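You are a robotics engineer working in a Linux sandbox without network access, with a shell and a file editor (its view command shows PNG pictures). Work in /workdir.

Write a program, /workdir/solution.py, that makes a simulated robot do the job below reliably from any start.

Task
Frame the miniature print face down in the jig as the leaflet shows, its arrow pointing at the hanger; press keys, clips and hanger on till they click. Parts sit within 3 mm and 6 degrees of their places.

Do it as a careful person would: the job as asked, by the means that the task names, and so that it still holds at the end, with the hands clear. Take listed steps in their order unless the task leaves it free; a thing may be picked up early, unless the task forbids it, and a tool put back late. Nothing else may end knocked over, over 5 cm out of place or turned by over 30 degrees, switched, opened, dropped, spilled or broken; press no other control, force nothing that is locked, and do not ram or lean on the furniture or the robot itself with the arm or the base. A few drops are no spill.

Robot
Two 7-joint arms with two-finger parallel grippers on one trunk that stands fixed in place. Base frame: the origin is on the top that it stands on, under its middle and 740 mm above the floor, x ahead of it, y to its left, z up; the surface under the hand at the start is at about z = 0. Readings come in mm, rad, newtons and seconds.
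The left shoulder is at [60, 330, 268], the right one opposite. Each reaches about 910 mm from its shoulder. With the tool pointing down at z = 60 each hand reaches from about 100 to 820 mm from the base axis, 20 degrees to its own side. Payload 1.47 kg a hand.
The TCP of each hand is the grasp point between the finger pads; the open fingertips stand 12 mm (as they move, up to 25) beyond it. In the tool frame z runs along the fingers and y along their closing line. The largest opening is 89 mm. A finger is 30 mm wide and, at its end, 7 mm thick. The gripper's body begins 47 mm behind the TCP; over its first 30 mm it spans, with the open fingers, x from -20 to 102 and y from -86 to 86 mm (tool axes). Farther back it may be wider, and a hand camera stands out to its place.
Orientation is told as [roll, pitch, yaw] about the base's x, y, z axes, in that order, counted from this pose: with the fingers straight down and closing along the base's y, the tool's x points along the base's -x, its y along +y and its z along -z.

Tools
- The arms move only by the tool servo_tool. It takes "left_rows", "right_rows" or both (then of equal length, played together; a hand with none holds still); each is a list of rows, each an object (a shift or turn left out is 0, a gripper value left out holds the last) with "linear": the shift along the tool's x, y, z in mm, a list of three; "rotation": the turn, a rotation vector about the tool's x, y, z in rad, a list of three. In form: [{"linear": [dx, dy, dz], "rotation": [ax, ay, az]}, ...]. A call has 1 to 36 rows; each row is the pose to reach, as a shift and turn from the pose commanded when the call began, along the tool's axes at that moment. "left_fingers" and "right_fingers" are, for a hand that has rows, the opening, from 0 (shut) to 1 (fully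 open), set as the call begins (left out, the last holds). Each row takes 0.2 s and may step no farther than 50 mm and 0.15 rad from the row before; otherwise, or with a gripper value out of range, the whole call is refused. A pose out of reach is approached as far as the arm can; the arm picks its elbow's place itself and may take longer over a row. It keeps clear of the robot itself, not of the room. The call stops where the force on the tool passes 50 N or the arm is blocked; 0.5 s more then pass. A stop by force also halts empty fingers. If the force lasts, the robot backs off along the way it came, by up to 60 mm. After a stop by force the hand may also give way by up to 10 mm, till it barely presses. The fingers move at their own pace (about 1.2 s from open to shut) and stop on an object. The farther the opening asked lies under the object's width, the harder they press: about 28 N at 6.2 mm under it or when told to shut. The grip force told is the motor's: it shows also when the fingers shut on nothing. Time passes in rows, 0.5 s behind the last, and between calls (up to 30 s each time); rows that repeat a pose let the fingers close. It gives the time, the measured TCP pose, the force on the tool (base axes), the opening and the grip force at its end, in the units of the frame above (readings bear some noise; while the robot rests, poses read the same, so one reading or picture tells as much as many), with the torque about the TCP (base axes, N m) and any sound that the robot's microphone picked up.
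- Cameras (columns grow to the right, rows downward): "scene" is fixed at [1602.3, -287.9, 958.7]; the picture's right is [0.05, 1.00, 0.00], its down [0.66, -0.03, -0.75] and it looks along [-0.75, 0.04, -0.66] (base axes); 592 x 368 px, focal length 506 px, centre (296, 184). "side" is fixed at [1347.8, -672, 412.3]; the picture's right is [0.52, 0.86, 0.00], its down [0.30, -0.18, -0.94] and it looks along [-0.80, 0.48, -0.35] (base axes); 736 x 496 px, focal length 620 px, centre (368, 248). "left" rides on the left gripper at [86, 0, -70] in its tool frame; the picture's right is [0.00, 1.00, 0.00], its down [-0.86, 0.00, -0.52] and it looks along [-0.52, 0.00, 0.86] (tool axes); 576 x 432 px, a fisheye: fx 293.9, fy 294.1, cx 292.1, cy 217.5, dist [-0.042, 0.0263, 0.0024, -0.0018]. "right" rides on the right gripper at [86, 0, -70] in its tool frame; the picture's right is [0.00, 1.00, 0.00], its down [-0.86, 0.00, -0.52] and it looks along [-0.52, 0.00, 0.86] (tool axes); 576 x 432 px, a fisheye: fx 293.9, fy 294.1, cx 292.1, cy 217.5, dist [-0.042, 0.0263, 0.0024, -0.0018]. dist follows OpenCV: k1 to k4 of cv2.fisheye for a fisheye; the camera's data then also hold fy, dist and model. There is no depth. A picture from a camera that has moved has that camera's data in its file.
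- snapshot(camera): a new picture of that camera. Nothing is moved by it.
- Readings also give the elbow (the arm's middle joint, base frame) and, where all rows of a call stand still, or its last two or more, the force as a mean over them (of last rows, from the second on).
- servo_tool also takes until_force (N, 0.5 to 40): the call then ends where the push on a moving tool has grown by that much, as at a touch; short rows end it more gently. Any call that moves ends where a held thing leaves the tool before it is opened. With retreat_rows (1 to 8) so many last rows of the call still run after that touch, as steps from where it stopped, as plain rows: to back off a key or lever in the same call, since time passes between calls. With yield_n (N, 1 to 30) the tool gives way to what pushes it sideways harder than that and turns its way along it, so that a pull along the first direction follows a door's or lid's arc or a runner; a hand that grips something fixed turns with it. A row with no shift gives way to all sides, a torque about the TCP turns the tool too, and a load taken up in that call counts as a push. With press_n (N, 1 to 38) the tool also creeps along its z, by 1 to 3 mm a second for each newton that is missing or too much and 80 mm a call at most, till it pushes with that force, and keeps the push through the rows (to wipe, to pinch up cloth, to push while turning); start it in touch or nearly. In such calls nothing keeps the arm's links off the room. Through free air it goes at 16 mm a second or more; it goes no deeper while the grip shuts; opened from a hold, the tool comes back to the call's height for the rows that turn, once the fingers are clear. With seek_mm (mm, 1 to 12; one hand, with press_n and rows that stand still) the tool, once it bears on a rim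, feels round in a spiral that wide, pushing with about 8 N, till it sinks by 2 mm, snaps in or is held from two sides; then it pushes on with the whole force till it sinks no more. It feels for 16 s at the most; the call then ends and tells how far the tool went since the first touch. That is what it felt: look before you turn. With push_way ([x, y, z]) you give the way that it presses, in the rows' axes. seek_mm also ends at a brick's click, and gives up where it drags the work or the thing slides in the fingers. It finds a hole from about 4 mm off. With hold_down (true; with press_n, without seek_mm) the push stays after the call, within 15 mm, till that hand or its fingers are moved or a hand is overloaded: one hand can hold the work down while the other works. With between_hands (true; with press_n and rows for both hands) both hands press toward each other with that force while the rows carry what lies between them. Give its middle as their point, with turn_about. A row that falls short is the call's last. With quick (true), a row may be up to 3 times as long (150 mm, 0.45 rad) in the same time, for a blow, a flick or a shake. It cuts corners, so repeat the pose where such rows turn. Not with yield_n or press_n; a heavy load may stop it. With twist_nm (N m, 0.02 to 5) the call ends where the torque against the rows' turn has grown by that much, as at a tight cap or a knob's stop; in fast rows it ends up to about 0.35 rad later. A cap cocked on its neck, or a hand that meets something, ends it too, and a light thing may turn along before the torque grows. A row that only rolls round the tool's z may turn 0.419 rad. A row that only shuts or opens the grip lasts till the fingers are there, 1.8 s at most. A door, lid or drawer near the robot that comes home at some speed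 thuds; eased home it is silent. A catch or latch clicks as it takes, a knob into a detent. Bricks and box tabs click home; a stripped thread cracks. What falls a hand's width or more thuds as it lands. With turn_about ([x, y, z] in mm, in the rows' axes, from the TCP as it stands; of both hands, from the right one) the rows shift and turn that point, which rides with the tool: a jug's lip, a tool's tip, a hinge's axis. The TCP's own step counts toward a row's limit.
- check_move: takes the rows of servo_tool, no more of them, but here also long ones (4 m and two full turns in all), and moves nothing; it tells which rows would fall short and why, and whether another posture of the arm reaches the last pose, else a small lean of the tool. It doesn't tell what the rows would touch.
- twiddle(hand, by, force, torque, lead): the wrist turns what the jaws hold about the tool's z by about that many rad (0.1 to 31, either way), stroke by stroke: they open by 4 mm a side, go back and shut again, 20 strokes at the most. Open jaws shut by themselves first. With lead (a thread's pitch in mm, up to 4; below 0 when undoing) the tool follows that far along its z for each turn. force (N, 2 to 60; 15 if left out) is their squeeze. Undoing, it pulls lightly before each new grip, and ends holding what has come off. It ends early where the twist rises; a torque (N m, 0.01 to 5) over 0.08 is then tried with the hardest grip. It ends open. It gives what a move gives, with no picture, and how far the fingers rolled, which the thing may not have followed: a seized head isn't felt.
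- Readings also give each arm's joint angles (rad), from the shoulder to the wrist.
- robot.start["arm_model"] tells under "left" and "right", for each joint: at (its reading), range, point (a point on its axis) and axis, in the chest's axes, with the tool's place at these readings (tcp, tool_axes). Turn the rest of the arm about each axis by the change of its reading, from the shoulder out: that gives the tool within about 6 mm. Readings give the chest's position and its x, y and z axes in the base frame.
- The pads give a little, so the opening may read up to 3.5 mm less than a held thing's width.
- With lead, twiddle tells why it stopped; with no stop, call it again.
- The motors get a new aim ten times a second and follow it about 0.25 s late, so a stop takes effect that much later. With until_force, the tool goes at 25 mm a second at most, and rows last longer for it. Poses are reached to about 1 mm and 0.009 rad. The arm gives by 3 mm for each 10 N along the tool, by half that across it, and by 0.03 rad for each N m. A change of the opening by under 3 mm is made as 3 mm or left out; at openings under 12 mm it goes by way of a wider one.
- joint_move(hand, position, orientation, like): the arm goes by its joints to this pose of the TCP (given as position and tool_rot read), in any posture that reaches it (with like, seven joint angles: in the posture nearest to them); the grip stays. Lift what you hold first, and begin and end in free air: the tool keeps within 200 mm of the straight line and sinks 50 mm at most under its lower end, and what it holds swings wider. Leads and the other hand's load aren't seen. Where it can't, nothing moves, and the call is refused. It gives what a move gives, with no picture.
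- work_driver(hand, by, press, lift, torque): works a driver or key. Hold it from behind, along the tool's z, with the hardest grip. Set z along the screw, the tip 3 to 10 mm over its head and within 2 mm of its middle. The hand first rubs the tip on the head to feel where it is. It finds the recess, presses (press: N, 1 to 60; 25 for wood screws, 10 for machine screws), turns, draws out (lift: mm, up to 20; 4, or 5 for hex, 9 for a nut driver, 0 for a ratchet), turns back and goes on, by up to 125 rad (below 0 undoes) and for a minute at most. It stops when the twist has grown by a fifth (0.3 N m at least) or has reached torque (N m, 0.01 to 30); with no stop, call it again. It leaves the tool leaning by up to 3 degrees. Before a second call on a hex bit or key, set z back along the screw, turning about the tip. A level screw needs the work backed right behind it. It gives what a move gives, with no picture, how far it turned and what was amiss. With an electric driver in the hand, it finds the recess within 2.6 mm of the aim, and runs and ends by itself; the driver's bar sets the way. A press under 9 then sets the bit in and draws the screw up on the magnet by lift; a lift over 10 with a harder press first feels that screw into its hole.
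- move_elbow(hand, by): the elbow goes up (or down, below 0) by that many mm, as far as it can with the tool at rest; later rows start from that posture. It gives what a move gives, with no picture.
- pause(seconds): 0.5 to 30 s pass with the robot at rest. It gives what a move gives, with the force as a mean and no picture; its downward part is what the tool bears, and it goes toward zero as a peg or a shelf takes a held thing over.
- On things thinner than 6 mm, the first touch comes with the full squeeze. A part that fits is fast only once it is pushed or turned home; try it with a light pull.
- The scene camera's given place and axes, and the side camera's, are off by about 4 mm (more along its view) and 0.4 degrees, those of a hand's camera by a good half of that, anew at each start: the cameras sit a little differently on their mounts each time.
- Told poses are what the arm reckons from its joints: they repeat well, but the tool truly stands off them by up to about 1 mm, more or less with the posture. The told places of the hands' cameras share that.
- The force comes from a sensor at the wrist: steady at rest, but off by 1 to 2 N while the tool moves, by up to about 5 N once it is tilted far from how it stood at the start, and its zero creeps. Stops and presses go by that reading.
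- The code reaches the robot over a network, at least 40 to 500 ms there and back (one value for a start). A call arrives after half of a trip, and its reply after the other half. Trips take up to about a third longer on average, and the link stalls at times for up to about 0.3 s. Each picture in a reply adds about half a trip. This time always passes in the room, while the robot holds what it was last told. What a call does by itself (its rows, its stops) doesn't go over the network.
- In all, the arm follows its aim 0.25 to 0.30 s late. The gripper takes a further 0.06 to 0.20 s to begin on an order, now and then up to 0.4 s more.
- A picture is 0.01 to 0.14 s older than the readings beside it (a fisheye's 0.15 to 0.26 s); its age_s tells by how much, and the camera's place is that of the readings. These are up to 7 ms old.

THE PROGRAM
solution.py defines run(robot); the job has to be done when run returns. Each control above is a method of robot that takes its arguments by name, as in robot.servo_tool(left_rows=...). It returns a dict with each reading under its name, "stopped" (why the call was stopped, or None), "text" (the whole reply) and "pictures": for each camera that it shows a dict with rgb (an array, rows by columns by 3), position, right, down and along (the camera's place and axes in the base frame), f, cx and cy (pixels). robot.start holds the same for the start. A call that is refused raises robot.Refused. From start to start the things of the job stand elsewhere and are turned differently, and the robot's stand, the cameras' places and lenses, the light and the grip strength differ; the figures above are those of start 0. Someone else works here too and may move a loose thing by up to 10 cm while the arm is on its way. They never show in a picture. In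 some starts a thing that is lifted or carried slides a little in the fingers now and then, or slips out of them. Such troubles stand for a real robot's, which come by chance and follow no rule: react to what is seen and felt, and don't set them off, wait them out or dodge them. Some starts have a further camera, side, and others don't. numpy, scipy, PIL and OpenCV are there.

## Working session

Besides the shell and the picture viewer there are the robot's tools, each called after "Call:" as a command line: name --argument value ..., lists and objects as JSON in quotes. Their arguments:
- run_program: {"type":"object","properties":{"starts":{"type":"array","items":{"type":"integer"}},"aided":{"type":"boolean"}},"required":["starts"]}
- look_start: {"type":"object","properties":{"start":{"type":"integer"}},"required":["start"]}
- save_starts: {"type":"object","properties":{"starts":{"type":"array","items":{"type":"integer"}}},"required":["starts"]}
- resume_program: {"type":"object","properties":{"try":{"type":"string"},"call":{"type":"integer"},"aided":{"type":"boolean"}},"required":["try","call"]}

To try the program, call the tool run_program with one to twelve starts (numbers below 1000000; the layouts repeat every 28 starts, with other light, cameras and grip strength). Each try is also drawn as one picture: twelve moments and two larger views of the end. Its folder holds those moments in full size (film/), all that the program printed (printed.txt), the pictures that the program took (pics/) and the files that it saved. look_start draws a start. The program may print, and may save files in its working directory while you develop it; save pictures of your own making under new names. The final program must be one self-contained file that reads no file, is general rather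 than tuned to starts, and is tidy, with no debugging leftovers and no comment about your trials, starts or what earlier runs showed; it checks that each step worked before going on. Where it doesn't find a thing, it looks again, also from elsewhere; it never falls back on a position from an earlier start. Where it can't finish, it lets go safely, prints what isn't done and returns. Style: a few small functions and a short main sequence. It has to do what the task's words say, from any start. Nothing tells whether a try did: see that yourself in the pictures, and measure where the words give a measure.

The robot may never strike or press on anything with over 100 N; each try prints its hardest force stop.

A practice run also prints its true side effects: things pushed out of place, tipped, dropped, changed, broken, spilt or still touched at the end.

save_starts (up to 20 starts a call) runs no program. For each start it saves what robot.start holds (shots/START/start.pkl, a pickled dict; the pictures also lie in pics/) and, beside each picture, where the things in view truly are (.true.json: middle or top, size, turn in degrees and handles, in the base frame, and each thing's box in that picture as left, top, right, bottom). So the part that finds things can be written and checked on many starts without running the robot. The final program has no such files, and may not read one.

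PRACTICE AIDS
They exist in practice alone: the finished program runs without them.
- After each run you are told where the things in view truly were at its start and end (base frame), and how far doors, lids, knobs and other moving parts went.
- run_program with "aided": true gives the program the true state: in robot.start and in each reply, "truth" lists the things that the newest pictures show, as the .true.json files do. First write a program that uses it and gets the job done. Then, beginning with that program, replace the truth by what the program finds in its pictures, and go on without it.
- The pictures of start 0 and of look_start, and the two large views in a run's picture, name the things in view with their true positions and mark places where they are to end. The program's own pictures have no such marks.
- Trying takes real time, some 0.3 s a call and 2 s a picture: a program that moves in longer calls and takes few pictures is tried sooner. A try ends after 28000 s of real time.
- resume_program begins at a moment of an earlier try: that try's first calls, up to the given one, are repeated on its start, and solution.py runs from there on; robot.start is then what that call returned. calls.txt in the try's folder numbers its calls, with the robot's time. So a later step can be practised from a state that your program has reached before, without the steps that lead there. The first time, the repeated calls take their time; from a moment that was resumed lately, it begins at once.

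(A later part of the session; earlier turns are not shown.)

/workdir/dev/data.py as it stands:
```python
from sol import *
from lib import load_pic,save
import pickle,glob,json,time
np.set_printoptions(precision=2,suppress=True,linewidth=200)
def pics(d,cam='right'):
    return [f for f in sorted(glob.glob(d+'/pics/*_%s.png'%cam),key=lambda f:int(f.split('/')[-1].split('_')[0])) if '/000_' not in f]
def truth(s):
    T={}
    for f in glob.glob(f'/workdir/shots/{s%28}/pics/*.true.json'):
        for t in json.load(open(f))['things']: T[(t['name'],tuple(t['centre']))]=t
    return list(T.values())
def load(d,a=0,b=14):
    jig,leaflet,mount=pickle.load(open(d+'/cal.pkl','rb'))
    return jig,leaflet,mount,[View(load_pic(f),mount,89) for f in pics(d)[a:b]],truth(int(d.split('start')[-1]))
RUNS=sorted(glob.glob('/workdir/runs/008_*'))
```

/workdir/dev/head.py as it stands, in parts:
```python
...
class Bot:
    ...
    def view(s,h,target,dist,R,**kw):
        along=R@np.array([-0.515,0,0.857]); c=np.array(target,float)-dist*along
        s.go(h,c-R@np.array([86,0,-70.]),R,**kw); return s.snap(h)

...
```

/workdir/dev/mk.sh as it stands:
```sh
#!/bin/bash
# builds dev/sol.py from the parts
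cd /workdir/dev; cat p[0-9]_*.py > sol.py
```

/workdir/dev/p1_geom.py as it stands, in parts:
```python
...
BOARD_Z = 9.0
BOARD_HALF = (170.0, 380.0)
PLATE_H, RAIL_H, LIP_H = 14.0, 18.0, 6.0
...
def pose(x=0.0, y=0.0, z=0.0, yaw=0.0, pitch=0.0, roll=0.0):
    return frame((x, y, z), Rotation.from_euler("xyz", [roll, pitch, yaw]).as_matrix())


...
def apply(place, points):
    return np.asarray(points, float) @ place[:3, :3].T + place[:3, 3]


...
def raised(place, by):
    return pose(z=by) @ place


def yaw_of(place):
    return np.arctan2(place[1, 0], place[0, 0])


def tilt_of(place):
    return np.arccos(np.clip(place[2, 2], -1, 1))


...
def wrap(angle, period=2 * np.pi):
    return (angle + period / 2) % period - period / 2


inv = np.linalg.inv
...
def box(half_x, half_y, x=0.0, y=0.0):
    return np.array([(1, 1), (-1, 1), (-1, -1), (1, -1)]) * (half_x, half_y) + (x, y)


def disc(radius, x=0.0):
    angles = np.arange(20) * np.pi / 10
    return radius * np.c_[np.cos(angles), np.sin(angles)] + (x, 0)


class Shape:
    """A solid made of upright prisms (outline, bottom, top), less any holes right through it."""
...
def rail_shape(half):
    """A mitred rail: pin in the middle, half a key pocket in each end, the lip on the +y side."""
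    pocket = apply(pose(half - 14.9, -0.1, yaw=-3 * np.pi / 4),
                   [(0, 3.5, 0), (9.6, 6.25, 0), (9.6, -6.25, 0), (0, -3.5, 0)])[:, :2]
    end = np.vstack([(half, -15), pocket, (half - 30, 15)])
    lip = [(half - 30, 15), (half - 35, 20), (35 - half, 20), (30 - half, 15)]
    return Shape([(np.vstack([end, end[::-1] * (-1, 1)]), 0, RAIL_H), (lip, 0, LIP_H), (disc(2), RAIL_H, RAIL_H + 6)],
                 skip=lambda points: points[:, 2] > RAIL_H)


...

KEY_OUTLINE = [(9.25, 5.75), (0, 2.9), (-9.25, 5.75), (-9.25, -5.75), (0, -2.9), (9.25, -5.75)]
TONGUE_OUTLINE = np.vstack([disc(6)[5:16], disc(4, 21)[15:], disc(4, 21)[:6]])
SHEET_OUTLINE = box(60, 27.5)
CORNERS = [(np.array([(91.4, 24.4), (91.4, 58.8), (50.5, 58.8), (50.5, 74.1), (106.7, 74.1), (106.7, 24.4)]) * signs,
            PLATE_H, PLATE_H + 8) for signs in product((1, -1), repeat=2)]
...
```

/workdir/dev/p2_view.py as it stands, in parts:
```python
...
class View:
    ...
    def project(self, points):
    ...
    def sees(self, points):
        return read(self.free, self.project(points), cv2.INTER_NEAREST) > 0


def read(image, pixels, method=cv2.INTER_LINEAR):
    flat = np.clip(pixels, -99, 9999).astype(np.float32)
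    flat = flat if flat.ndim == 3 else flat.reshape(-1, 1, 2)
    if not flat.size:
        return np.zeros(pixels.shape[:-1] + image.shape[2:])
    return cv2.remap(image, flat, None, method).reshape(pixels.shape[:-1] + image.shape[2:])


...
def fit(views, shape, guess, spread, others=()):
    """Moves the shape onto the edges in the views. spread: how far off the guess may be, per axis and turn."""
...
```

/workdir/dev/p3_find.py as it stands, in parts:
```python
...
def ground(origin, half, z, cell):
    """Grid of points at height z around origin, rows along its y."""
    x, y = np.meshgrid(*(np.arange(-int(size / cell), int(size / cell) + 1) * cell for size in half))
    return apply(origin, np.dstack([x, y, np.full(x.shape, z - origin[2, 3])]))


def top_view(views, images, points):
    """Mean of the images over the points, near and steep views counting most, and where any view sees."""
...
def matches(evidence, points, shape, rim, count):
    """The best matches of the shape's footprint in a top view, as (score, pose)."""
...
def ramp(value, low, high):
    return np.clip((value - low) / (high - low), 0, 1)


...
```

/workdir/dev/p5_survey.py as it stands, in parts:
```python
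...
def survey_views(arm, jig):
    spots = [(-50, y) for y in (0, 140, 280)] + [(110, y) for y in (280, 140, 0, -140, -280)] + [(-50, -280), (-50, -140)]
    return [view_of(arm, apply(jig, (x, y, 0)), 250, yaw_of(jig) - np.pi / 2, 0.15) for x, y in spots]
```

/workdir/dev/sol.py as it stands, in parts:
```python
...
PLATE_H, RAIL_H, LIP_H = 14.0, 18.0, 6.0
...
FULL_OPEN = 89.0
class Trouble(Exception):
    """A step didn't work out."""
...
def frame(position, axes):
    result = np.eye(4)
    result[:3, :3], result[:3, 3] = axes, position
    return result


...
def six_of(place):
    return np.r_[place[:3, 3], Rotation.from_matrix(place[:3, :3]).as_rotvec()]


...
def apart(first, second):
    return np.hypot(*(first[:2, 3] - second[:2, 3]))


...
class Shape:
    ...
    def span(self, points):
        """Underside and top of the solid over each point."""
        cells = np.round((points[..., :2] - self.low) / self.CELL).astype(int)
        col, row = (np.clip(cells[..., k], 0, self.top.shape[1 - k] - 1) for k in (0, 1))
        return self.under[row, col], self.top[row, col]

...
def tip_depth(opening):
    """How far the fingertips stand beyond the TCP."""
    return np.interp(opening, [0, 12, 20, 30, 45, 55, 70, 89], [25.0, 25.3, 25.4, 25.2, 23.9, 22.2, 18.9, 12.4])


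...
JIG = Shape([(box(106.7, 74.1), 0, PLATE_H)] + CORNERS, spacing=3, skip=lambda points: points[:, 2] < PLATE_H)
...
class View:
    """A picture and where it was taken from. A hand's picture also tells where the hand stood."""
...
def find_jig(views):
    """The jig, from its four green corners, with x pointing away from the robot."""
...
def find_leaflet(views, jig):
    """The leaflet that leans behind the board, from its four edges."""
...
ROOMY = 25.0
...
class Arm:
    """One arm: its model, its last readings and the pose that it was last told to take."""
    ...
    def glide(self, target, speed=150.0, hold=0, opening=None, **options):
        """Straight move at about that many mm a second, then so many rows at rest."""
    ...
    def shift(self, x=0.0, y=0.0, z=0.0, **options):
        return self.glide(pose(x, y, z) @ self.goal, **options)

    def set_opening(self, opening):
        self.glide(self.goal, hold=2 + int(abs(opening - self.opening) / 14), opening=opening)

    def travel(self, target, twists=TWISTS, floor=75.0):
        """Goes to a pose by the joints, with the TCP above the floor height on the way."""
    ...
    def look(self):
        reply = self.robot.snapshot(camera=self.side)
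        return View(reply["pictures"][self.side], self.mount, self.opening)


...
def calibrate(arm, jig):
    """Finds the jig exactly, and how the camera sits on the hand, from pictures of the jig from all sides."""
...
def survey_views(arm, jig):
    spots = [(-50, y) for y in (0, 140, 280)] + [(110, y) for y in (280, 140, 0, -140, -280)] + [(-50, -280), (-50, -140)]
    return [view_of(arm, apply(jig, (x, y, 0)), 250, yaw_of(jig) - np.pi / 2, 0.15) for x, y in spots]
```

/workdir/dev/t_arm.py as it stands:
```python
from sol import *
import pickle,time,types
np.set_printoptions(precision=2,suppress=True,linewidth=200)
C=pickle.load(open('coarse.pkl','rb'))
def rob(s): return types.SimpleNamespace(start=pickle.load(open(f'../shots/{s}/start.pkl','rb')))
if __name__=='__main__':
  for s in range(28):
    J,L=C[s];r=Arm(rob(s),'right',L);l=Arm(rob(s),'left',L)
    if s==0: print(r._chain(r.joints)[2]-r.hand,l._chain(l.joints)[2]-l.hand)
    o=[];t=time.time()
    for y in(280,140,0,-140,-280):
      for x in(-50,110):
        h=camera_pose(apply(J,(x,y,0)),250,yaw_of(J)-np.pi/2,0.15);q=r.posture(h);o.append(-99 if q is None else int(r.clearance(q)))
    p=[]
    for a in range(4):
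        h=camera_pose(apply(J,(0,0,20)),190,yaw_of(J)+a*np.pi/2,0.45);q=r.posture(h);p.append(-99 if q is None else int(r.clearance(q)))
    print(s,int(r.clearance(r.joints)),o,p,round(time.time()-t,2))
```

View /tmp/a.png

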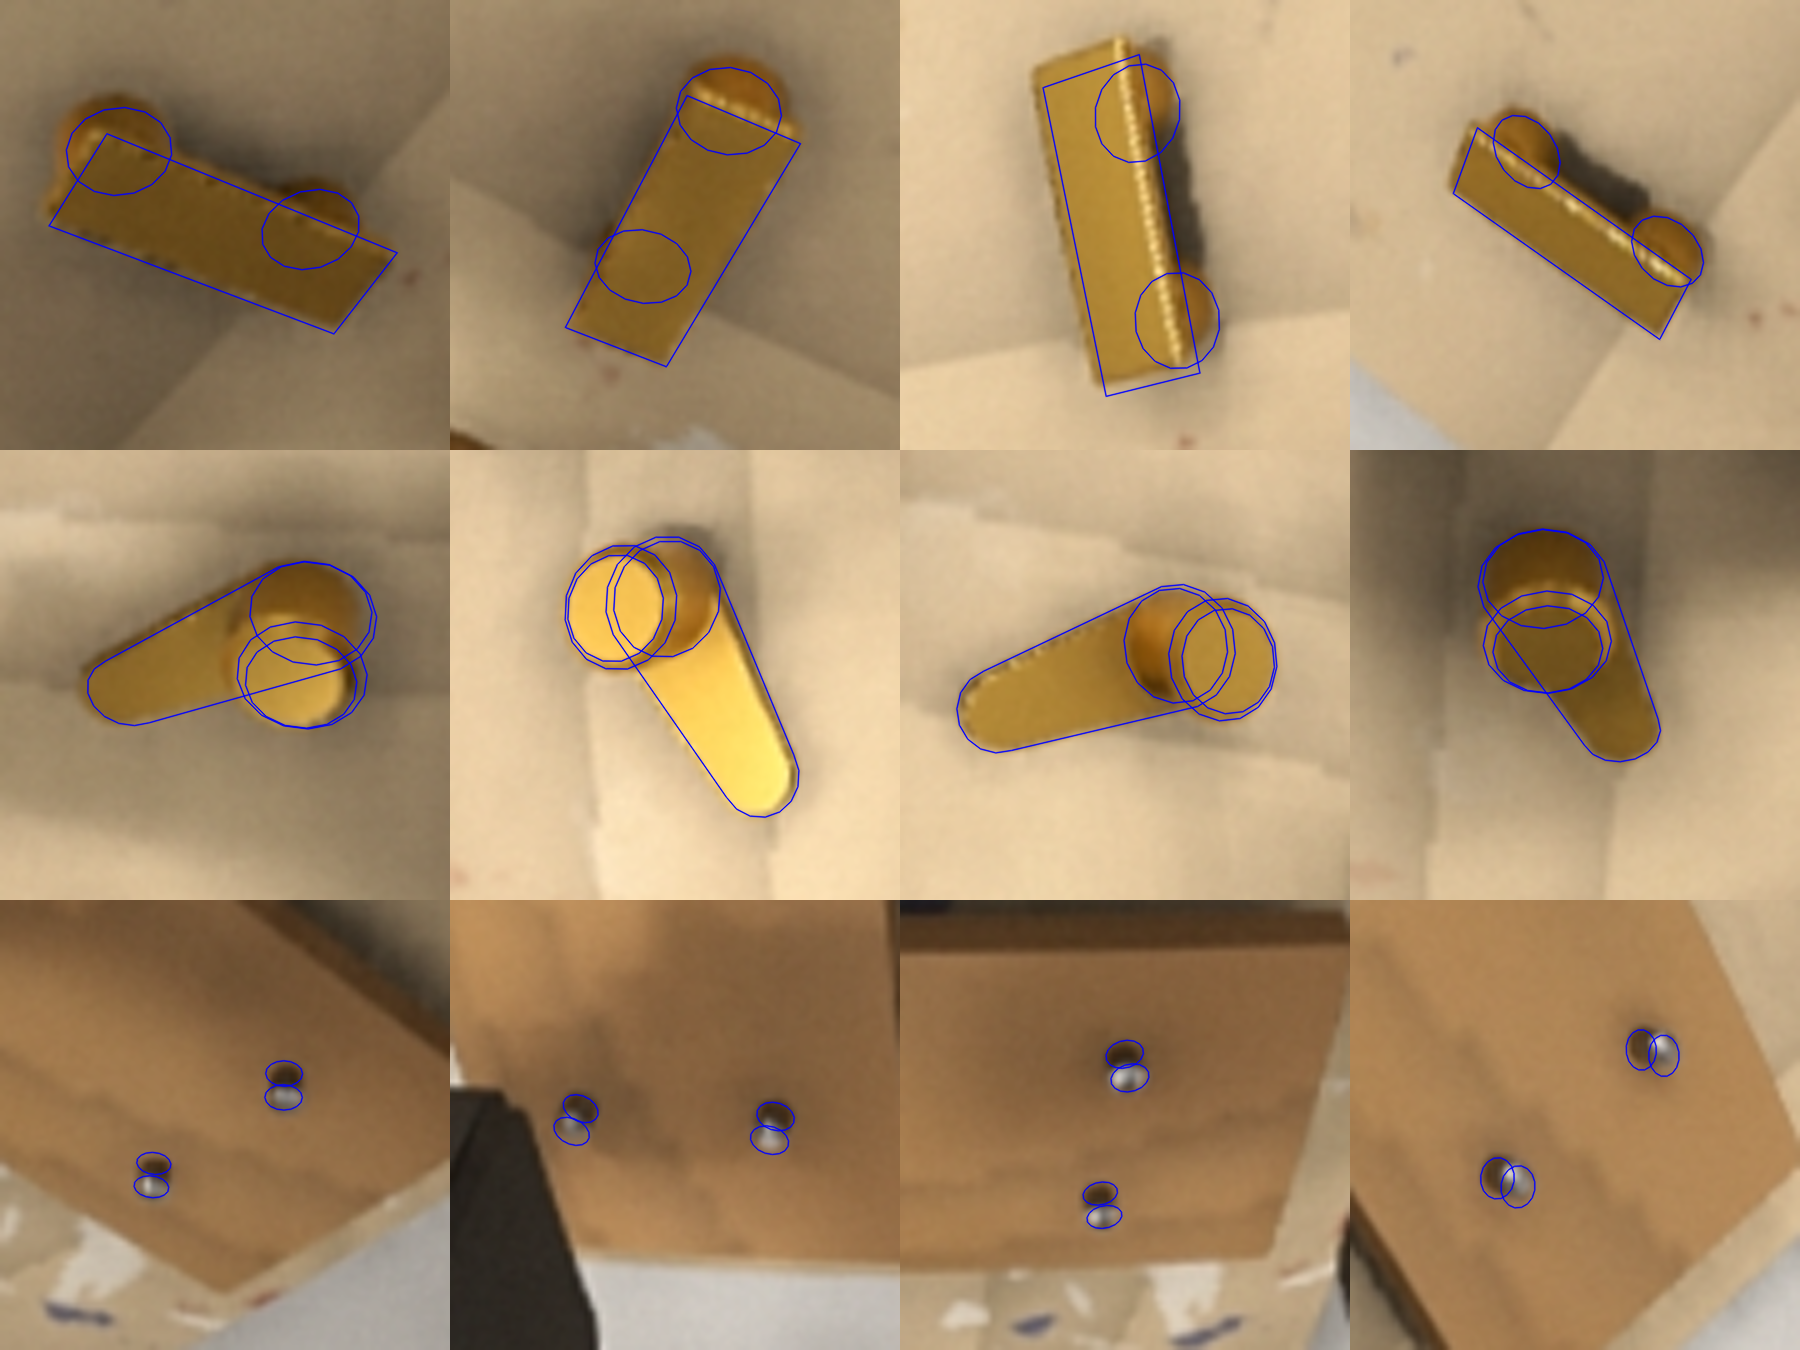

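```bash
cd /workdir/dev; python3 - <<'E'
s=open('p1_geom.py').read()
s=s.replace("BOARD_HALF = (170.0, 380.0)","BOARD_HALF, BOARD_SHIFT = (172.0, 378.0), 16.0")
s=s.replace("""    return Shape([(np.vstack([end, end[::-1] * (-1, 1)]), 0, RAIL_H), (lip, 0, LIP_H), (disc(2), RAIL_H, RAIL_H + 6)],
                 skip=lambda points: points[:, 2] > RAIL_H)""","""    return Shape([(np.vstack([end, end[::-1] * (-1, 1)]), 0, RAIL_H), (lip, 0, LIP_H), (disc(2.2), RAIL_H, RAIL_H + 6)],
                 skip=lambda points: np.hypot(*points[:, :2].T) < 3)""")
s=s.replace("def disc(radius, x=0.0):","def disc(radius, x=0.0, y=0.0):").replace("np.sin(angles)] + (x, 0)","np.sin(angles)] + (x, y)")
a=s.index("KEY_OUTLINE");b=s.index("CORNERS = [")
s=s[:a]+s[b:]
open('p1_geom.py','w').write(s)
s=open('p5_survey.py').read()
s=s.replace("for y in (0, 140, 280)] + [(110, y) for y in (280, 140, 0, -140, -280)] + [(-50, -280), (-50, -140)]","for y in (50, 190, 330)] + [(100, y) for y in (330, 190, 50, -100, -250)] + [(-50, -250), (-50, -100)]")
open('p5_survey.py','w').write(s)
E
cat > p6_parts.py <<'E'


# ---------------------------------------------------------------- the parts

def near(value, middle, width):
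    return ramp(abs(value - middle), 1.6 * width, 0.6 * width)


def rail_colour(bright, red, yellow):
    return ramp(yellow, 0.22, 0.32) * ramp(yellow - 1.5 * red, 0.32, 0.22)


def key_colour(bright, red, yellow):
    return ramp(bright, -0.3, -0.6) * ramp(red, -0.02, 0.06) * near(yellow, 0.0, 0.14)


def brass_colour(bright, red, yellow):
    return ramp(yellow - 1.5 * red, 0.17, 0.36) * ramp(yellow, 0.05, 0.2)


def pane_colour(bright, red, yellow):
    return near(red, -0.135, 0.06) * near(yellow, -0.07, 0.06) * near(bright, -0.1, 0.3)


def mat_colour(bright, red, yellow):
    return ramp(red, -0.25, -0.4)


def print_colour(bright, red, yellow):
    return np.max([mat_colour(bright, red, yellow), ramp(yellow, -0.05, -0.12) * ramp(bright, -0.1, 0.1)], 0)


def backing_colour(bright, red, yellow):
    return near(red, 0.14, 0.07) * near(yellow, 0.2, 0.08)


@dataclass(eq=False)
class Kind:
    """What a part looks like and how it may be held. A grip is its place along the part, the
    hand's yaw, the height of the fingertips and the width between the fingers."""
    name: str
    shape: Shape
    colour: object
    level: float
    grips: list = ()
    rim: float = 5.0


def both_ways(grips):
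    return [(x, yaw + turn, tip, width) for x, yaw, tip, width in grips for turn in (0, np.pi)]


def rail_kind(name, half, shifts):
    return Kind(name, rail_shape(half), rail_colour, 13, both_ways((x, 0, 9.5, 30) for x in shifts))


def sheet_kind(name, colour, holes=()):
    return Kind(name, Shape([(SHEET, 0, 2)], holes, np.pi), colour, 2, both_ways((x, 0, -0.7, 55) for x in (0, 20, -20)))


SHEET = box(60, 27.5)
HANGER_PINS = [(34.0, 12.0), (34.0, -12.0)]
LONG_RAIL = rail_kind("long rail", 90.4, (0, 15, -15, 30, -30))
SHORT_RAIL = rail_kind("short rail", 57.8, (0, 9, -9))
KEY = Kind("key", Shape([([(9.25, 5.75), (0, 2.9), (-9.25, 5.75), (-9.25, -5.75), (0, -2.9), (9.25, -5.75)], 0, 14)],
                        period=np.pi, spacing=1.2),
           key_colour, 8, both_ways([(0, 0, 8.5, 11.5), (0, np.pi / 2, 8.5, 18.5)]))
PANE = sheet_kind("pane", pane_colour)
MAT = sheet_kind("mat", mat_colour, [(box(47, 14.5), 0, 2)])
PRINT = sheet_kind("print", print_colour)
BACKING = Kind("backing", Shape([(SHEET, 0, 6)] + [(disc(2.2, *pin), 6, 12) for pin in HANGER_PINS], period=np.pi,
                                skip=lambda points: (abs(points[:, 0]) < 50) & (abs(points[:, 1]) < 20)),
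               backing_colour, 6, both_ways((x, 0, 2, 55) for x in (0, 20, -20, 38, -38)))
CLIP = Kind("clip", Shape([(np.vstack([disc(6)[5:16], disc(4, 21)[15:], disc(4, 21)[:6]]), 0, 1.5), (disc(6), 0, 11)], spacing=1.2),
            brass_colour, 4, both_ways((0, yaw, 4.5, 12) for yaw in np.array([0, 1, -1, 2, -2, 3, -3, 4]) * np.pi / 8))
HANGER = Kind("hanger", Shape([(box(17.5, 6), 7, 9.5), (disc(5.9, 12), 0, 7), (disc(5.9, -12), 0, 7)], period=np.pi, spacing=1.2),
              brass_colour, 7, both_ways([(0, 0, 3, 12), (0, np.pi / 2, 3, 35.5)]))
BLOCK = Kind("block", Shape([(box(17.5, 6), 0, 8)], period=np.pi), backing_colour, 6)


@dataclass(eq=False)
class Part:
    kind: Kind
    place: np.ndarray
    score: float = 0.0


def tints(view, jig):
    """Brightness, redness and yellowness of each pixel, measured against the board's own colour."""
    logs = np.log(cv2.GaussianBlur(view.rgb, (0, 0), 0.7) + 8)
    points = ground(pose(BOARD_SHIFT), BOARD_HALF, 0, 5.0).reshape(-1, 3)
    points = apply(jig, points[(abs(points[:, 0]) > 115) | (abs(points[:, 1]) > 85)])
    seen = read(logs, view.project(points[view.sees(points)]))
    red, green, blue = np.moveaxis(logs - (np.median(seen, 0) if len(seen) else 0), -1, 0)
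    return np.float32([(red + green + blue) / 3, red - green, green - blue])


def best_views(views, point, count):
    seeing = [view for view in views if view.sees(point + np.array([(0, 0, 0), (12, 12, 0), (-12, -12, 0)])).all()]
    return sorted(seeing, key=lambda view: np.linalg.norm(view.place[:3, 3] - point))[:count]


def candidates(kind, views, jig, origin, half, count):
    """Places around the origin that look like the kind of part, the likeliest first."""
    shape = kind.shape
    cell = 1.0 if shape.radius < 30 else 2.0
    points = ground(origin, half, BOARD_Z + kind.level + (6 if shape.radius > 62 and shape.height < 15 else 0), cell)
    evidence = top_view(views, [kind.colour(*tints(view, jig)) for view in views], points)[0]
    found = []
    for score, place in matches(evidence, points, shape, kind.rim, count):
        if score < 0.25:
            break
        nearby = best_views(views, raised(place, BOARD_Z)[:3, 3], 4)
        if nearby:
            best = settle(kind, nearby, place)
            found.append(Part(kind, best.place, score * best.support))
            found[-1].info = (score, best.support)
    return sorted(found, key=lambda part: -part.score)


def settle(kind, views, place):
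    """Fits a part that was found by its colour, at whatever height and slant it lies."""
    turn = 7 / kind.shape.radius
    if kind not in (PANE, MAT, PRINT, BACKING, BLOCK):
        return fit(views, kind.shape, raised(place, BOARD_Z), (5, 5, 1, 0, 0, turn))
    slants = [(0, 0)] + ([(0.2, 0), (-0.2, 0), (0, 0.12), (0, -0.12)] if kind is BACKING else [])
    spread = (5, 5, 6, 0.12, 0.07, turn) if kind is BACKING else (5, 5, 6, 0, 0, turn)
    return max((fit(views, kind.shape, place @ pose(z=BOARD_Z + 7, roll=roll, pitch=pitch), spread) for roll, pitch in slants),
               key=lambda found: found.support)
E
./mk.sh; cat > t_find.py <<'E'
from data import *
import sys
NAMES={LONG_RAIL:('long frame rail',2,0,(0,2.5)),SHORT_RAIL:('short frame rail',2,0,(0,2.5)),KEY:('butterfly key',4,45,(0,0)),PANE:('clear pane',1,90,(0,0)),MAT:('window mat',1,90,(0,0)),PRINT:('miniature print',1,90,(0,0)),BACKING:('backing board',1,90,(0,0)),CLIP:('brass clip',4,90,(9.5,0)),HANGER:('',1,0,(0,0)),BLOCK:('',2,0,(0,0))}
if __name__=='__main__':
  for d in RUNS[int(sys.argv[1]):int(sys.argv[2])]:
    jig,L,m,vs,T=load(d,4);print(d)
    for k,(n,c,dy,off) in NAMES.items():
        t=time.time();o=[]
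        for p in candidates(k,vs,jig,jig@pose(BOARD_SHIFT),(215,440),c+3):
            ctr=apply(p.place,(*off,0));ts=[x for x in T if x['name']==n and np.hypot(*(ctr-x['centre'])[:2])<12]
            e='(%.1f z%.1f a%.0f t%.0f/%d)'%(np.hypot(*(ctr-ts[0]['centre'])[:2]),ctr[2],np.degrees(wrap(yaw_of(p.place)-np.radians(ts[0]['yaw']+dy),k.shape.period)),np.degrees(tilt_of(p.place)),ts[0]['tilt']) if ts else '[%d %d]'%tuple((inv(jig)@p.place)[:2,3])
            o.append('%.2f*%.2f%s'%(*p.info,e))
        print('%10s %.1fs'%(k.name,time.time()-t),' '.join(o))
E
python3 t_find.py 0 4
```

```text
/workdir/runs/008_start13
 long rail 1.0s 0.69*0.90(1.1 z8.8 a-0 t0/0) 0.67*0.88(2.4 z9.2 a-1 t0/0) 0.49*0.42[-74 -354] 0.40*0.43[59 181] 0.49*0.28[-44 348]
short rail 0.7s 0.56*0.87(2.0 z9.1 a-0 t0/0) 0.59*0.74[59 202] 0.57*0.71[59 268] 0.56*0.71[123 -356] 0.58*0.40(8.2 z8.8 a-180 t0/0)
       key 0.8s 0.67*0.95(0.7 z9.1 a-1 t0/0) 0.65*0.94(1.5 z8.9 a0 t0/0) 0.64*0.95(1.0 z8.9 a0 t0/0) 0.57*0.93(1.5 z9.0 a-0 t0/0) 0.46*0.96(0.7 z9.1 a-1 t0/0) 0.37*0.47(6.7 z9.1 a-78 t0/0) 0.37*0.40(8.9 z8.7 a-73 t0/0)
      pane 0.5s 0.66*0.72(1.3 z17.2 a0 t0/0) 0.38*0.42[-44 -149] 0.34*0.38[-124 -150]
       mat 0.8s 0.73*0.67(1.7 z18.0 a-0 t0/0) 0.32*0.37[-114 -245] 0.31*0.37[-45 -245] 0.27*0.33[-79 -290]
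     print 0.5s 0.56*0.31[-174 -277] 0.56*0.25[162 412] 0.56*0.19[-135 -408] 0.59*0.15[-174 -383]
   backing 1.3s 0.72*0.84(1.3 z17.7 a0 t14/15) 0.41*0.47[-33 122] 0.40*0.47[-111 128]
      clip 1.5s 0.78*0.87(1.2 z8.9 a-1 t0/0) 0.74*0.90(1.2 z9.0 a-1 t0/0) 0.72*0.90(1.5 z8.9 a-0 t0/0) 0.71*0.77(2.0 z8.9 a0 t0/0) 0.66*0.64[122 374] 0.71*0.57(1.2 z9.1 a169 t0/0) 0.69*0.54(2.2 z8.6 a174 t0/0)
    hanger 0.8s 0.80*0.91[124 364] 0.61*0.53[117 -271] 0.58*0.50[-62 247] 0.53*0.43[38 -106]
     block 0.8s 0.82*0.86[-28 245] 0.74*0.92[-132 245] 0.46*0.68[-28 240] 0.46*0.33[-17 110] 0.45*0.32[-30 100]
/workdir/runs/008_start19
 long rail 1.0s 0.71*0.88(2.0 z9.2 a-0 t0/0) 0.63*0.88(1.5 z9.3 a-0 t0/0) 0.49*0.42[-78 -342] 0.53*0.35[-37 328] 0.42*0.41[59 183]
short rail 0.7s 0.58*0.90(1.8 z9.2 a-0 t0/0) 0.66*0.79(1.1 z9.5 a-0 t0/0) 0.59*0.75[59 202] 0.59*0.68[59 267] 0.56*0.67[60 -280]
       key 0.7s 0.62*0.94(1.2 z9.0 a0 t0/0) 0.64*0.91(1.1 z9.2 a-1 t0/0) 0.61*0.90(1.2 z9.1 a-0 t0/0) 0.58*0.93(2.3 z9.1 a-0 t0/0) 0.36*0.41(8.8 z9.1 a73 t0/0) 0.38*0.33(9.0 z8.9 a73 t0/0) 0.36*0.30(6.0 z8.6 a-89 t0/0)
      pane 0.5s 0.68*0.66(2.0 z17.0 a-0 t0/0) 0.39*0.39[-42 -149] 0.36*0.39[-120 -149]
       mat 0.7s 0.74*0.61(1.5 z17.3 a0 t0/0) 0.32*0.32[-38 -244] 0.32*0.32[-116 -244] 0.27*0.27[-79 -202]
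     print 0.5s 0.61*0.33[-174 -248] 0.52*0.17[161 409] 0.54*0.16[-170 -284] 0.60*0.13[-173 -382]
   backing 1.1s 0.71*0.82(1.8 z18.6 a-0 t1/0) 0.41*0.45[-39 244] 0.40*0.40[-118 244]
      clip 1.6s 0.74*0.89(1.6 z9.0 a-0 t0/0) 0.73*0.88(1.9 z8.9 a-0 t0/0) 0.71*0.87(1.5 z9.2 a2 t0/0) 0.64*0.84(1.8 z9.2 a-2 t0/0) 0.66*0.57(5.5 z8.9 a173 t0/0) 0.69*0.54[54 378] 0.66*0.55(1.8 z9.0 a-171 t0/0)
    hanger 0.9s 0.79*0.85[47 367] 0.53*0.46[128 -369] 0.52*0.45[114 127] 0.51*0.42[173 301]
     block 0.9s 0.43*0.38[-122 223] 0.43*0.36[-26 235] 0.41*0.36[-37 222] 0.43*0.32[-26 254] 0.39*0.32[-37 265]
/workdir/runs/008_start2
 long rail 1.0s 0.69*0.94(0.9 z8.8 a-0 t0/0) 0.58*0.64[-7 368] 0.62*0.56(8.1 z9.2 a180 t0/0) 0.52*0.42[-62 -349] 0.42*0.45[59 182]
short rail 0.8s 0.60*0.81(1.8 z9.2 a0 t0/0) 0.58*0.73[59 268] 0.58*0.72[59 202] 0.55*0.52[60 -245] 0.58*0.37(7.7 z9.1 a179 t0/0)
       key 0.8s 0.64*0.92(1.0 z9.1 a0 t0/0) 0.57*0.93(1.3 z9.0 a0 t0/0) 0.55*0.95(0.7 z9.0 a-0 t0/0) 0.56*0.83(1.2 z9.0 a2 t0/0) 0.38*0.50(7.8 z9.0 a85 t0/0) 0.39*0.46(8.0 z8.9 a-78 t0/0) 0.37*0.39(7.1 z9.2 a74 t0/0)
      pane 0.5s 0.66*0.72(0.3 z17.1 a-0 t0/0) 0.40*0.48[-48 -150] 0.33*0.41[-125 -150]
       mat 0.6s 0.73*0.68(0.8 z17.8 a0 t0/0) 0.32*0.37[-38 -244] 0.31*0.33[-121 -245] 0.27*0.30[-82 -290]
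     print 0.4s 0.65*0.29[-48 415] 0.56*0.27[-7 416] 0.56*0.21[-168 -271] 0.59*0.13[-174 -383]
   backing 0.9s 0.74*0.90(0.9 z18.0 a-0 t1/0) 0.46*0.54[-46 245] 0.41*0.48[-116 245]
      clip 1.4s 0.75*0.88(1.3 z8.7 a-1 t0/0) 0.75*0.83(0.5 z9.0 a0 t0/0) 0.70*0.86(2.3 z9.0 a-1 t0/0) 0.66*0.75(0.8 z9.0 a-1 t0/0) 0.68*0.59(0.8 z8.7 a174 t0/0) 0.65*0.61(1.3 z9.4 a-176 t0/0) 0.67*0.42(2.3 z9.2 a174 t0/0)
    hanger 0.8s 0.84*0.84[128 356] 0.54*0.49[165 63] 0.54*0.45[92 102] 0.55*0.38[57 -133]
     block 0.7s 0.43*0.43[-38 223] 0.42*0.41[-26 235] 0.42*0.37[-123 224] 0.42*0.35[-26 255] 0.39*0.33[-38 267]
/workdir/runs/008_start23
 long rail 0.9s 0.61*0.87(0.9 z8.8 a0 t0/0) 0.61*0.44(6.8 z8.8 a-180 t0/0) 0.46*0.42[-57 352] 0.49*0.38[-87 -325] 0.35*0.30[62 -388]
short rail 0.7s 0.50*0.80[80 -304] 0.53*0.68[144 184] 0.55*0.38(7.9 z9.7 a-180 t0/0) 0.50*0.37[65 -372] 0.49*0.31[-75 333]
       key 0.8s 0.64*0.94(0.7 z9.1 a-1 t0/0) 0.60*0.97(0.9 z9.3 a0 t0/0) 0.57*0.97(0.8 z9.1 a-0 t0/0) 0.59*0.92(0.8 z8.8 a0 t0/0) 0.39*0.97(0.9 z9.3 a0 t0/0) 0.39*0.94(0.7 z9.1 a-1 t0/0) 0.38*0.38(7.1 z9.2 a-74 t0/0)
      pane 0.5s 0.66*0.89(1.0 z17.6 a0 t0/0) 0.40*0.52[-43 -150] 0.31*0.47[-129 -150]
       mat 0.7s 0.73*0.70(1.2 z18.3 a0 t0/0) 0.32*0.40[-46 -245] 0.31*0.40[-123 -245] 0.28*0.40[-84 -288]
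     print 0.4s 0.53*0.40[161 406] 0.56*0.22[-166 215] 0.55*0.23[-46 408] 0.59*0.17[-177 -379]
   backing 0.9s 0.70*0.90(1.1 z15.8 a0 t5/5) 0.45*0.51[78 280] 0.43*0.51[126 330]
      clip 1.4s 0.76*0.93(0.9 z9.1 a0 t0/0) 0.74*0.94(0.8 z8.8 a0 t0/0) 0.75*0.89(0.5 z8.7 a0 t0/0) 0.42*0.91(1.4 z8.7 a0 t0/0) 0.70*0.55(0.7 z8.4 a171 t0/0) 0.66*0.56(0.8 z8.9 a171 t0/0) 0.68*0.52(1.0 z9.0 a-176 t0/0)
    hanger 0.8s 0.52*0.51[39 -193] 0.55*0.48[144 -149] 0.55*0.40[125 120] 0.36*0.37[139 -157]
     block 0.7s 0.82*0.91[-27 245] 0.72*0.92[-131 245] 0.46*0.63[-27 234] 0.48*0.51[55 287] 0.46*0.53[85 257]
```

```bash
cd /workdir/dev; python3 - <<'E'
s=open('p6_parts.py').read()
a=s.index("def print_colour");b=s.index("def backing_colour")
s=s[:a]+s[b:]
s=s.replace("mat_colour","teal_colour")
s=s.replace('sheet_kind("print", print_colour)','sheet_kind("print", teal_colour)')
a=s.index("def settle")
s=s[:a]+'''def settle(kind, views, place):
    """Fits a part that was found by its colour, either way round and at whatever height and slant it lies."""
    turn = 7 / kind.shape.radius
    if kind is BACKING:
        guesses = [pose(z=7, roll=roll, pitch=pitch) for roll, pitch in ((0, 0), (0.2, 0), (-0.2, 0), (0, 0.12), (0, -0.12))]
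        spread = (5, 5, 6, 0.12, 0.07, turn)
    elif kind in SHEETS:
        guesses, spread = [pose(z=5)], (5, 5, 7, 0, 0, turn)
    else:
        guesses, spread = [pose(), pose(y=7, yaw=np.pi)][:1 + (kind in RAILS)], (5, 5, 1, 0, 0, turn)
    return max((fit(views, kind.shape, raised(place, BOARD_Z) @ guess, spread) for guess in guesses),
               key=lambda found: found.support)


def overlap(first, second):
    """Share of the first part's footprint that lies over or under the second."""
    shape = first.kind.shape
    points = ground(pose(), (shape.radius,) * 2, 0, 2.0).reshape(-1, 3)
    points = apply(inv(second.place) @ first.place, points[np.isfinite(shape.span(points)[1])])
    return np.isfinite(second.kind.shape.span(points)[1]).mean()
'''
s=s.replace('BLOCK = Kind("block", Shape([(box(17.5, 6), 0, 8)], period=np.pi), backing_colour, 6)\n','''BLOCK = Kind("block", Shape([(box(17.5, 6), 0, 8)], period=np.pi), backing_colour, 6)
PLATE = Kind("jig", JIG, None, PLATE_H)
RAILS, SHEETS = (LONG_RAIL, SHORT_RAIL), (PANE, MAT, PRINT, BACKING)
KIT = {LONG_RAIL: 2, SHORT_RAIL: 2, BACKING: 1, MAT: 1, PRINT: 1, PANE: 1, HANGER: 1, CLIP: 4, KEY: 4, BLOCK: 8}

RAIL_SEATS = [(LONG_RAIL, pose(0, -43, PLATE_H)), (LONG_RAIL, pose(0, 43, PLATE_H, np.pi)),
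              (SHORT_RAIL, pose(75.5, 0, PLATE_H, np.pi / 2)), (SHORT_RAIL, pose(-75.5, 0, PLATE_H, -np.pi / 2))]
KEY_SEATS = [pose(75.5 * x, 43 * y, PLATE_H + RAIL_H - 14, -x * y * np.pi / 4) for x, y in ((1, 1), (-1, -1), (1, -1), (-1, 1))]
SHEET_SEATS = {kind: pose(z=PLATE_H + LIP_H + 2 * layer, yaw=np.pi) for layer, kind in enumerate(SHEETS)}
CLIP_SEATS = [seat @ pose(z=RAIL_H, yaw=np.pi / 2) for _, seat in RAIL_SEATS]
HANGER_SEAT = SHEET_SEATS[BACKING] @ pose(HANGER_PINS[0][0], 0, 6, np.pi / 2)
''')
s=s.replace("(6 if shape.radius > 62 and shape.height < 15 else 0)","6 * (kind in SHEETS)")
open('p6_parts.py','w').write(s)
E
cat > p7_bench.py <<'E'


# ---------------------------------------------------------------- the bench

LEFT_PARK = pose(350, 330, 330, yaw=-0.6 * np.pi)
HOVER = 42.0


class Bench:
    """The two arms, the jig and all that is known about the parts."""

    def __init__(self, robot):
        views = [View(picture, opening=FULL_OPEN if name in ("left", "right") else None)
                 for name, picture in robot.start["pictures"].items()]
        self.jig = find_jig(views)
        leaflet = find_leaflet(views, self.jig)
        self.right, self.left = Arm(robot, "right", leaflet), Arm(robot, "left", leaflet)
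        self.left.travel(LEFT_PARK, floor=200)
        self.jig = calibrate(self.right, self.jig)
        self.fitted, self.loose = [Part(PLATE, self.jig)], []

    def survey(self):
        """Looks over the whole board and lists the loose parts."""
        self.right.set_opening(FULL_OPEN)
        views = survey_views(self.right, self.jig)
        self.loose = []
        for kind, count in KIT.items():
            count -= sum(part.kind is kind for part in self.fitted)
            found = candidates(kind, views, self.jig, self.jig @ pose(BOARD_SHIFT), np.add(BOARD_HALF, 50), count + 5) if count else []
            for part in found:
                if count and part.score > 0.3 and all(overlap(part, other) < 0.3 for other in self.around(part)):
                    self.loose.append(part)
                    count -= 1

    def around(self, part):
        return [other for other in self.loose + self.fitted if other is not part
                and apart(other.place, part.place) < other.kind.shape.radius + part.kind.shape.radius + 50]


def hand_on(grip, tilt=0.0):
    """The hand's pose in the part's frame. A tilted hand pinches with the fingers' lower corner."""
    x, yaw, tip, width = grip
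    corner = pose(x, 0, max(tip - 2.5, min(tip, 2.0)) + 3 * np.sin(tilt) if tilt else tip, yaw)
    return corner @ pose(pitch=-tilt) @ pose(12.0 if tilt else 0.0, 0, tip_depth(width))


def finger_room(hand, width, spare, others):
    """How far the fingers, opened by the spare on each side, stay from other parts; negative where they hit one."""
    for margin in (-1, 1.5, 3, 5):
        grown = max(margin, 0) + 1.5 * (margin < 0)
        slabs = [(15, 7, 0), (15, 7, 8), (9, 14, 13), (18, 21, 32)]
        points = np.array([(x, side * y, up - tip_depth(width)) for half, thick, up in slabs for side in (1, -1)
                           for x in np.linspace(-half - grown + 1, half + grown - 1, 11)
                           for y in np.linspace(width / 2 + 1, width / 2 + spare + thick + grown - 1, 5)])
        points = apply(hand, points)
        for other in others:
            local = apply(inv(other.place), points)
            if (local[:, 2] < other.kind.shape.span(local)[1] + 0.2).any():
                return margin - 2
    return 5


def choose_grip(bench, arm, part, goals, tilts):
    """The best hand pose on the part (in its frame), its width, and the goal that it can be taken to."""
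    best, lowest = None, np.inf
    for grip, tilt in product(part.kind.grips, tilts):
        hold, width = hand_on(grip, tilt), grip[3]
        cost = 12 * tilt + 0.12 * abs(grip[0]) + 2 * abs(np.sin(grip[1]))
        hand = part.place @ hold
        fingers = finger_room(hand, width, 4, bench.around(part)) if cost < lowest else -1
        if fingers < 0:
            continue
        room = min(arm.room(hand), arm.room(raised(hand, HOVER + 15)))
        for goal in goals if room > -25 else ():
            there = goal @ hold
            blocked = part.kind in RAILS and finger_room(there, width, 3, bench.around(Part(part.kind, goal))) < 0
            total = cost + 1.5 * (5 - fingers) + 0.4 * (ROOMY - min(room, arm.room(there), arm.room(raised(there, HOVER))))
            if not blocked and total < min(lowest, 300):
                best, lowest = (hold, width, goal), total
    return best, lowest


def pick(bench, arm, part, hold, width):
    """Looks at the part once more, takes it and lifts it. Returns its pose in the hand's frame."""
    kind = part.kind
    arm.travel(raised(part.place @ hold, HOVER))
    arm.set_opening(min(width + 40, FULL_OPEN))
    view = arm.look()
    others = [(other.kind.shape, other.place) for other in bench.around(part) if other.place[2, 3] >= part.place[2, 3] - 3]
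    seen = fit([view], kind.shape, part.place, (5, 5, 0.5, 0, 0, 4 / kind.shape.radius), others)
    print('  pick', kind.name, 'support %.2f' % seen.support, six_of(inv(part.place) @ seen.place))
    if seen.support < 0.4:
        raise Trouble("the %s is not where it was" % kind.name)
    part.place = seen.place
    hand = part.place @ hold
    spare = 4 + finger_room(hand, width, 4, bench.around(part))
    arm.glide(raised(hand, 24), opening=width + 2 * max(spare, 4), hold=4)
    arm.glide(hand, speed=25, until_force=4, hold=2)
    view = arm.look()
    arm.set_opening(width - 2 if kind in SHEETS else max(width - 7, 0))
    print('  grip', arm.opening, arm.squeeze, (arm.hand - hand)[:3, 3])
    in_hand = inv(view.hand) @ part.place
    arm.shift(z=HOVER, speed=80)
    if abs(arm.opening - width) > 3.5 or arm.squeeze < 5:
        raise Trouble("the %s is not in the fingers" % kind.name)
    bench.loose.remove(part)
    return in_hand


def merged(parts, origin, keep=lambda points: np.ones(len(points), bool)):
    """One shape, in the origin's frame, of parts that stand upright."""
    prisms, edges = [], []
    for part in parts:
        link, shape = inv(origin) @ part.place, part.kind.shape
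        prisms += [(apply(link, np.c_[outline, 0 * outline[:, 0]])[:, :2], low + link[2, 3], high + link[2, 3])
                   for outline, low, high in shape.prisms]
        edges.append(np.c_[apply(link, shape.edges[:, :3]), (shape.edges[:, 3:].reshape(-1, 3) @ link[:3, :3].T).reshape(-1, 9)])
    shape = Shape(prisms, spacing=100)
    edges = np.vstack(edges)
    shape.edges = edges[keep(edges[:, :3])]
    return shape


def line_up(bench, arm, kind, in_hand, seat, gap, guide):
    """Brings the held part over its seat, by pictures that show it together with the guide shape."""
    spread = np.array([4, 1.5, 1.0, 0, 0.02, 0.2 if kind is CLIP else 0.02])
    spread = np.r_[abs(in_hand[:3, :3].T) @ spread[:3], abs(in_hand[:3, :3].T) @ spread[3:]]
    origin = bench.jig
    arm.travel(raised(origin @ seat, gap + 15) @ inv(in_hand))
    arm.glide(raised(origin @ seat, gap) @ inv(in_hand), hold=2)
    for _ in range(5):
        view = arm.look()
        held = fit([view], kind.shape, view.hand @ in_hand, spread)
        base = fit([view], guide, origin, (2.5, 2.5, 0.5, 0, 0, 0.012), [(kind.shape, held.place)])
        origin = base.place
        want = raised(origin @ seat, gap)
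        miss = six_of(inv(want) @ held.place)
        print('  line', '%.2f/%d %.2f/%d' % (held.support, held.count, base.support, base.count), 'inhand', six_of(inv(view.hand @ in_hand) @ held.place) * [1, 1, 1, 57, 57, 57],
              'base', six_of(inv(bench.jig) @ origin)[[0, 1, 2, 5]] * [1, 1, 1, 57], 'miss', miss * [1, 1, 1, 57, 57, 57])
        if np.hypot(*miss[:2]) < 0.22 and abs(miss[5]) * kind.shape.radius < 0.3:
            break
        arm.glide(pose(*want[:2, 3], yaw=-miss[5]) @ pose(*-held.place[:2, 3]) @ arm.goal, hold=2)
    return inv(view.hand) @ held.place, origin @ seat
E
./mk.sh; cat > exp_head.py <<'E'

import pickle
np.set_printoptions(precision=2,suppress=True,linewidth=200)
_note=Arm._note
def _n2(s,r):
    _note(s,r)
    x=[l[:110] for l in s.text.split('\n') if not l.startswith(('time_s','left_','right_','chest'))]
    if x and r is not s.robot.start: print('   !!',x)
Arm._note=_n2
def dump(b,name):
    pickle.dump(dict(jig=b.jig,leaflet=b.right.leaflet,mount=b.right.mount,goal=(b.right.goal,b.left.goal),loose=[(p.kind.name,p.place) for p in b.loose],fitted=[(p.kind.name,p.place) for p in b.fitted]),open(name+'.pkl','wb'))
def restore(robot,d):
    K={k.name:k for k in list(KIT)+[PLATE]};b=Bench.__new__(Bench);b.jig=np.array(d['jig'])
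    if 'arm_model' not in robot.start: robot.start['arm_model']=d['model']
    b.right,b.left=[Arm(robot,s,np.array(d['leaflet'])) for s in('right','left')];b.right.mount=np.array(d['mount']);b.right.goal,b.left.goal=map(np.array,d['goal'])
    b.loose=[Part(K[n],np.array(p)) for n,p in d['loose']];b.fitted=[Part(K[n],np.array(p)) for n,p in d['fitted']];return b
E
cat sol.py exp_head.py > ../solution.py; cat >> ../solution.py <<'E'
def run(robot):
    b=Bench(robot);b.survey();arm=b.right;dump(b,'s0')
    print([(p.kind.name,round(p.score,2)) for p in b.loose])
    for kind,seat in RAIL_SEATS:
        opts=[(choose_grip(b,arm,p,[b.jig@seat],(0,.25,.5,.7)),p) for p in b.loose if p.kind is kind]
        ((hold,width,goal),cost),p=min(opts,key=lambda o:o[0][1])
        print(kind.name,cost)
        ih=pick(b,arm,p,hold,width)
        gap=12 if kind is LONG_RAIL else 22
        ih,goal=line_up(b,arm,kind,ih,seat,gap,JIG if kind is LONG_RAIL else merged(b.fitted,b.jig))
        arm.shift(z=-gap-1.5,speed=15,until_force=5,hold=1)
        print('  down',(arm.hand@ih-goal)[:3,3],arm.force)
        arm.set_opening(width+6);arm.shift(z=40,hold=1);arm.set_opening(89)
        v=arm.look();j=fit([v],JIG,b.jig,(2,2,.5,0,0,.01),[(kind.shape,goal)]+[(q.kind.shape,q.place) for q in b.fitted[1:]]);r=fit([v],kind.shape,j.place@seat,(2,2,.1,0,0,.02))
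        print('  result',r.support,six_of(inv(j.place@seat)@r.place)*[1,1,1,57,57,57])
        b.fitted.append(Part(kind,b.jig@seat))
    dump(b,'s1')
E
python3 - <<'E'
from data import *
d=RUNS[1];jig,L,m,vs,T=load(d,4)
b=Bench.__new__(Bench);b.jig=jig;b.fitted=[Part(PLATE,jig)]
from t_arm import rob
import sol
for d in RUNS:
    jig,L,m,vs,T=load(d,4);b.jig=jig;b.fitted=[Part(PLATE,jig)];b.right=Arm(rob(int(d.split('start')[-1])),'right',L);b.right.set_opening=lambda w:0
    sol.survey_views=lambda a,j:vs
    t=time.time();b.survey();print(d[-7:],'%.0fs'%(time.time()-t),' '.join('%s%d'%(p.kind.name[:2],100*p.score) for p in b.loose))
    t=time.time();o=[]
    for p in b.loose:
        if p.kind in RAILS:
            g,c=choose_grip(b,b.right,p,[jig@s for k,s in RAIL_SEATS if k is p.kind],(0,.25,.5,.7));o.append((round(c),g and round(tilt_of(g[0]),2)))
    print('   ',[tuple(map(float,x)) if x[1] is not None else x for x in o],round(time.time()-t,1))
E
```

```text
start13 10s lo62 lo58 sh54 sh49 ba60 ma48 pa47 ha72 cl68 cl65 cl64 cl55 ke63 ke61 ke60 ke53 bl68 bl67
    [(0.0, 0.0), (21.0, 0.7), (0.0, 0.0), (10.0, 0.5)] 3.4
start19 11s lo62 lo55 sh52 sh51 ba57 ma45 pr37 pa44 ha67 cl65 cl64 cl61 cl53 ke58 ke58 ke55 ke53
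    [(0.0, 0.0), (13.0, 0.5), (11.0, 0.25), (0.0, 0.0)] 3.0
_start2 10s lo64 lo53 sh56 sh48 ba67 ma49 pr35 pa47 ha70 cl65 cl62 cl60 cl49 ke58 ke53 ke52 ke46
    [(0.0, 0.0), (11.0, 0.5), (0.0, 0.0), (17.0, 0.25)] 2.9
start23 10s lo57 lo53 sh53 ba62 ma50 pr36 pa58 cl70 cl69 cl67 cl38 ke60 ke57 ke55 ke54 bl72 bl66
    [(6.0, 0.5), (0.0, 0.0), (0.0, 0.0)] 1.0
start24 10s lo62 lo60 sh53 ba64 ma49 pr31 pa51 ha60 cl65 cl60 cl53 cl51 ke60 ke58 ke56 ke55
    [(0.0, 0.0), (0.0, 0.0), (0.0, 0.0)] 0.1
start27 10s lo58 lo51 sh55 sh39 ba62 ma45 pr38 pa44 ha68 cl67 cl58 cl54 cl49 ke57 ke55 ke54 ke42
    [(7.0, 0.5), (0.0, 0.0), (7.0, 0.25), (0.0, 0.0)] 1.6
_start5 11s lo65 lo60 sh59 sh51 ba67 ma49 pr35 pa48 ha67 cl65 cl64 cl55 ke63 ke58 ke50 ke44 bl68
    [(0.0, 0.0), (10.0, 0.25), (14.0, 0.5), (0.0, 0.0)] 2.9
_start8 10s lo65 lo60 sh56 sh56 ba70 ma48 pr32 pa48 ha33 cl70 cl61 cl60 ke59 ke56 ke54 ke43 bl70 bl65
    [(6.0, 0.5), (0.0, 0.0), (0.0, 0.0), (3.0, 0.25)] 1.6
```

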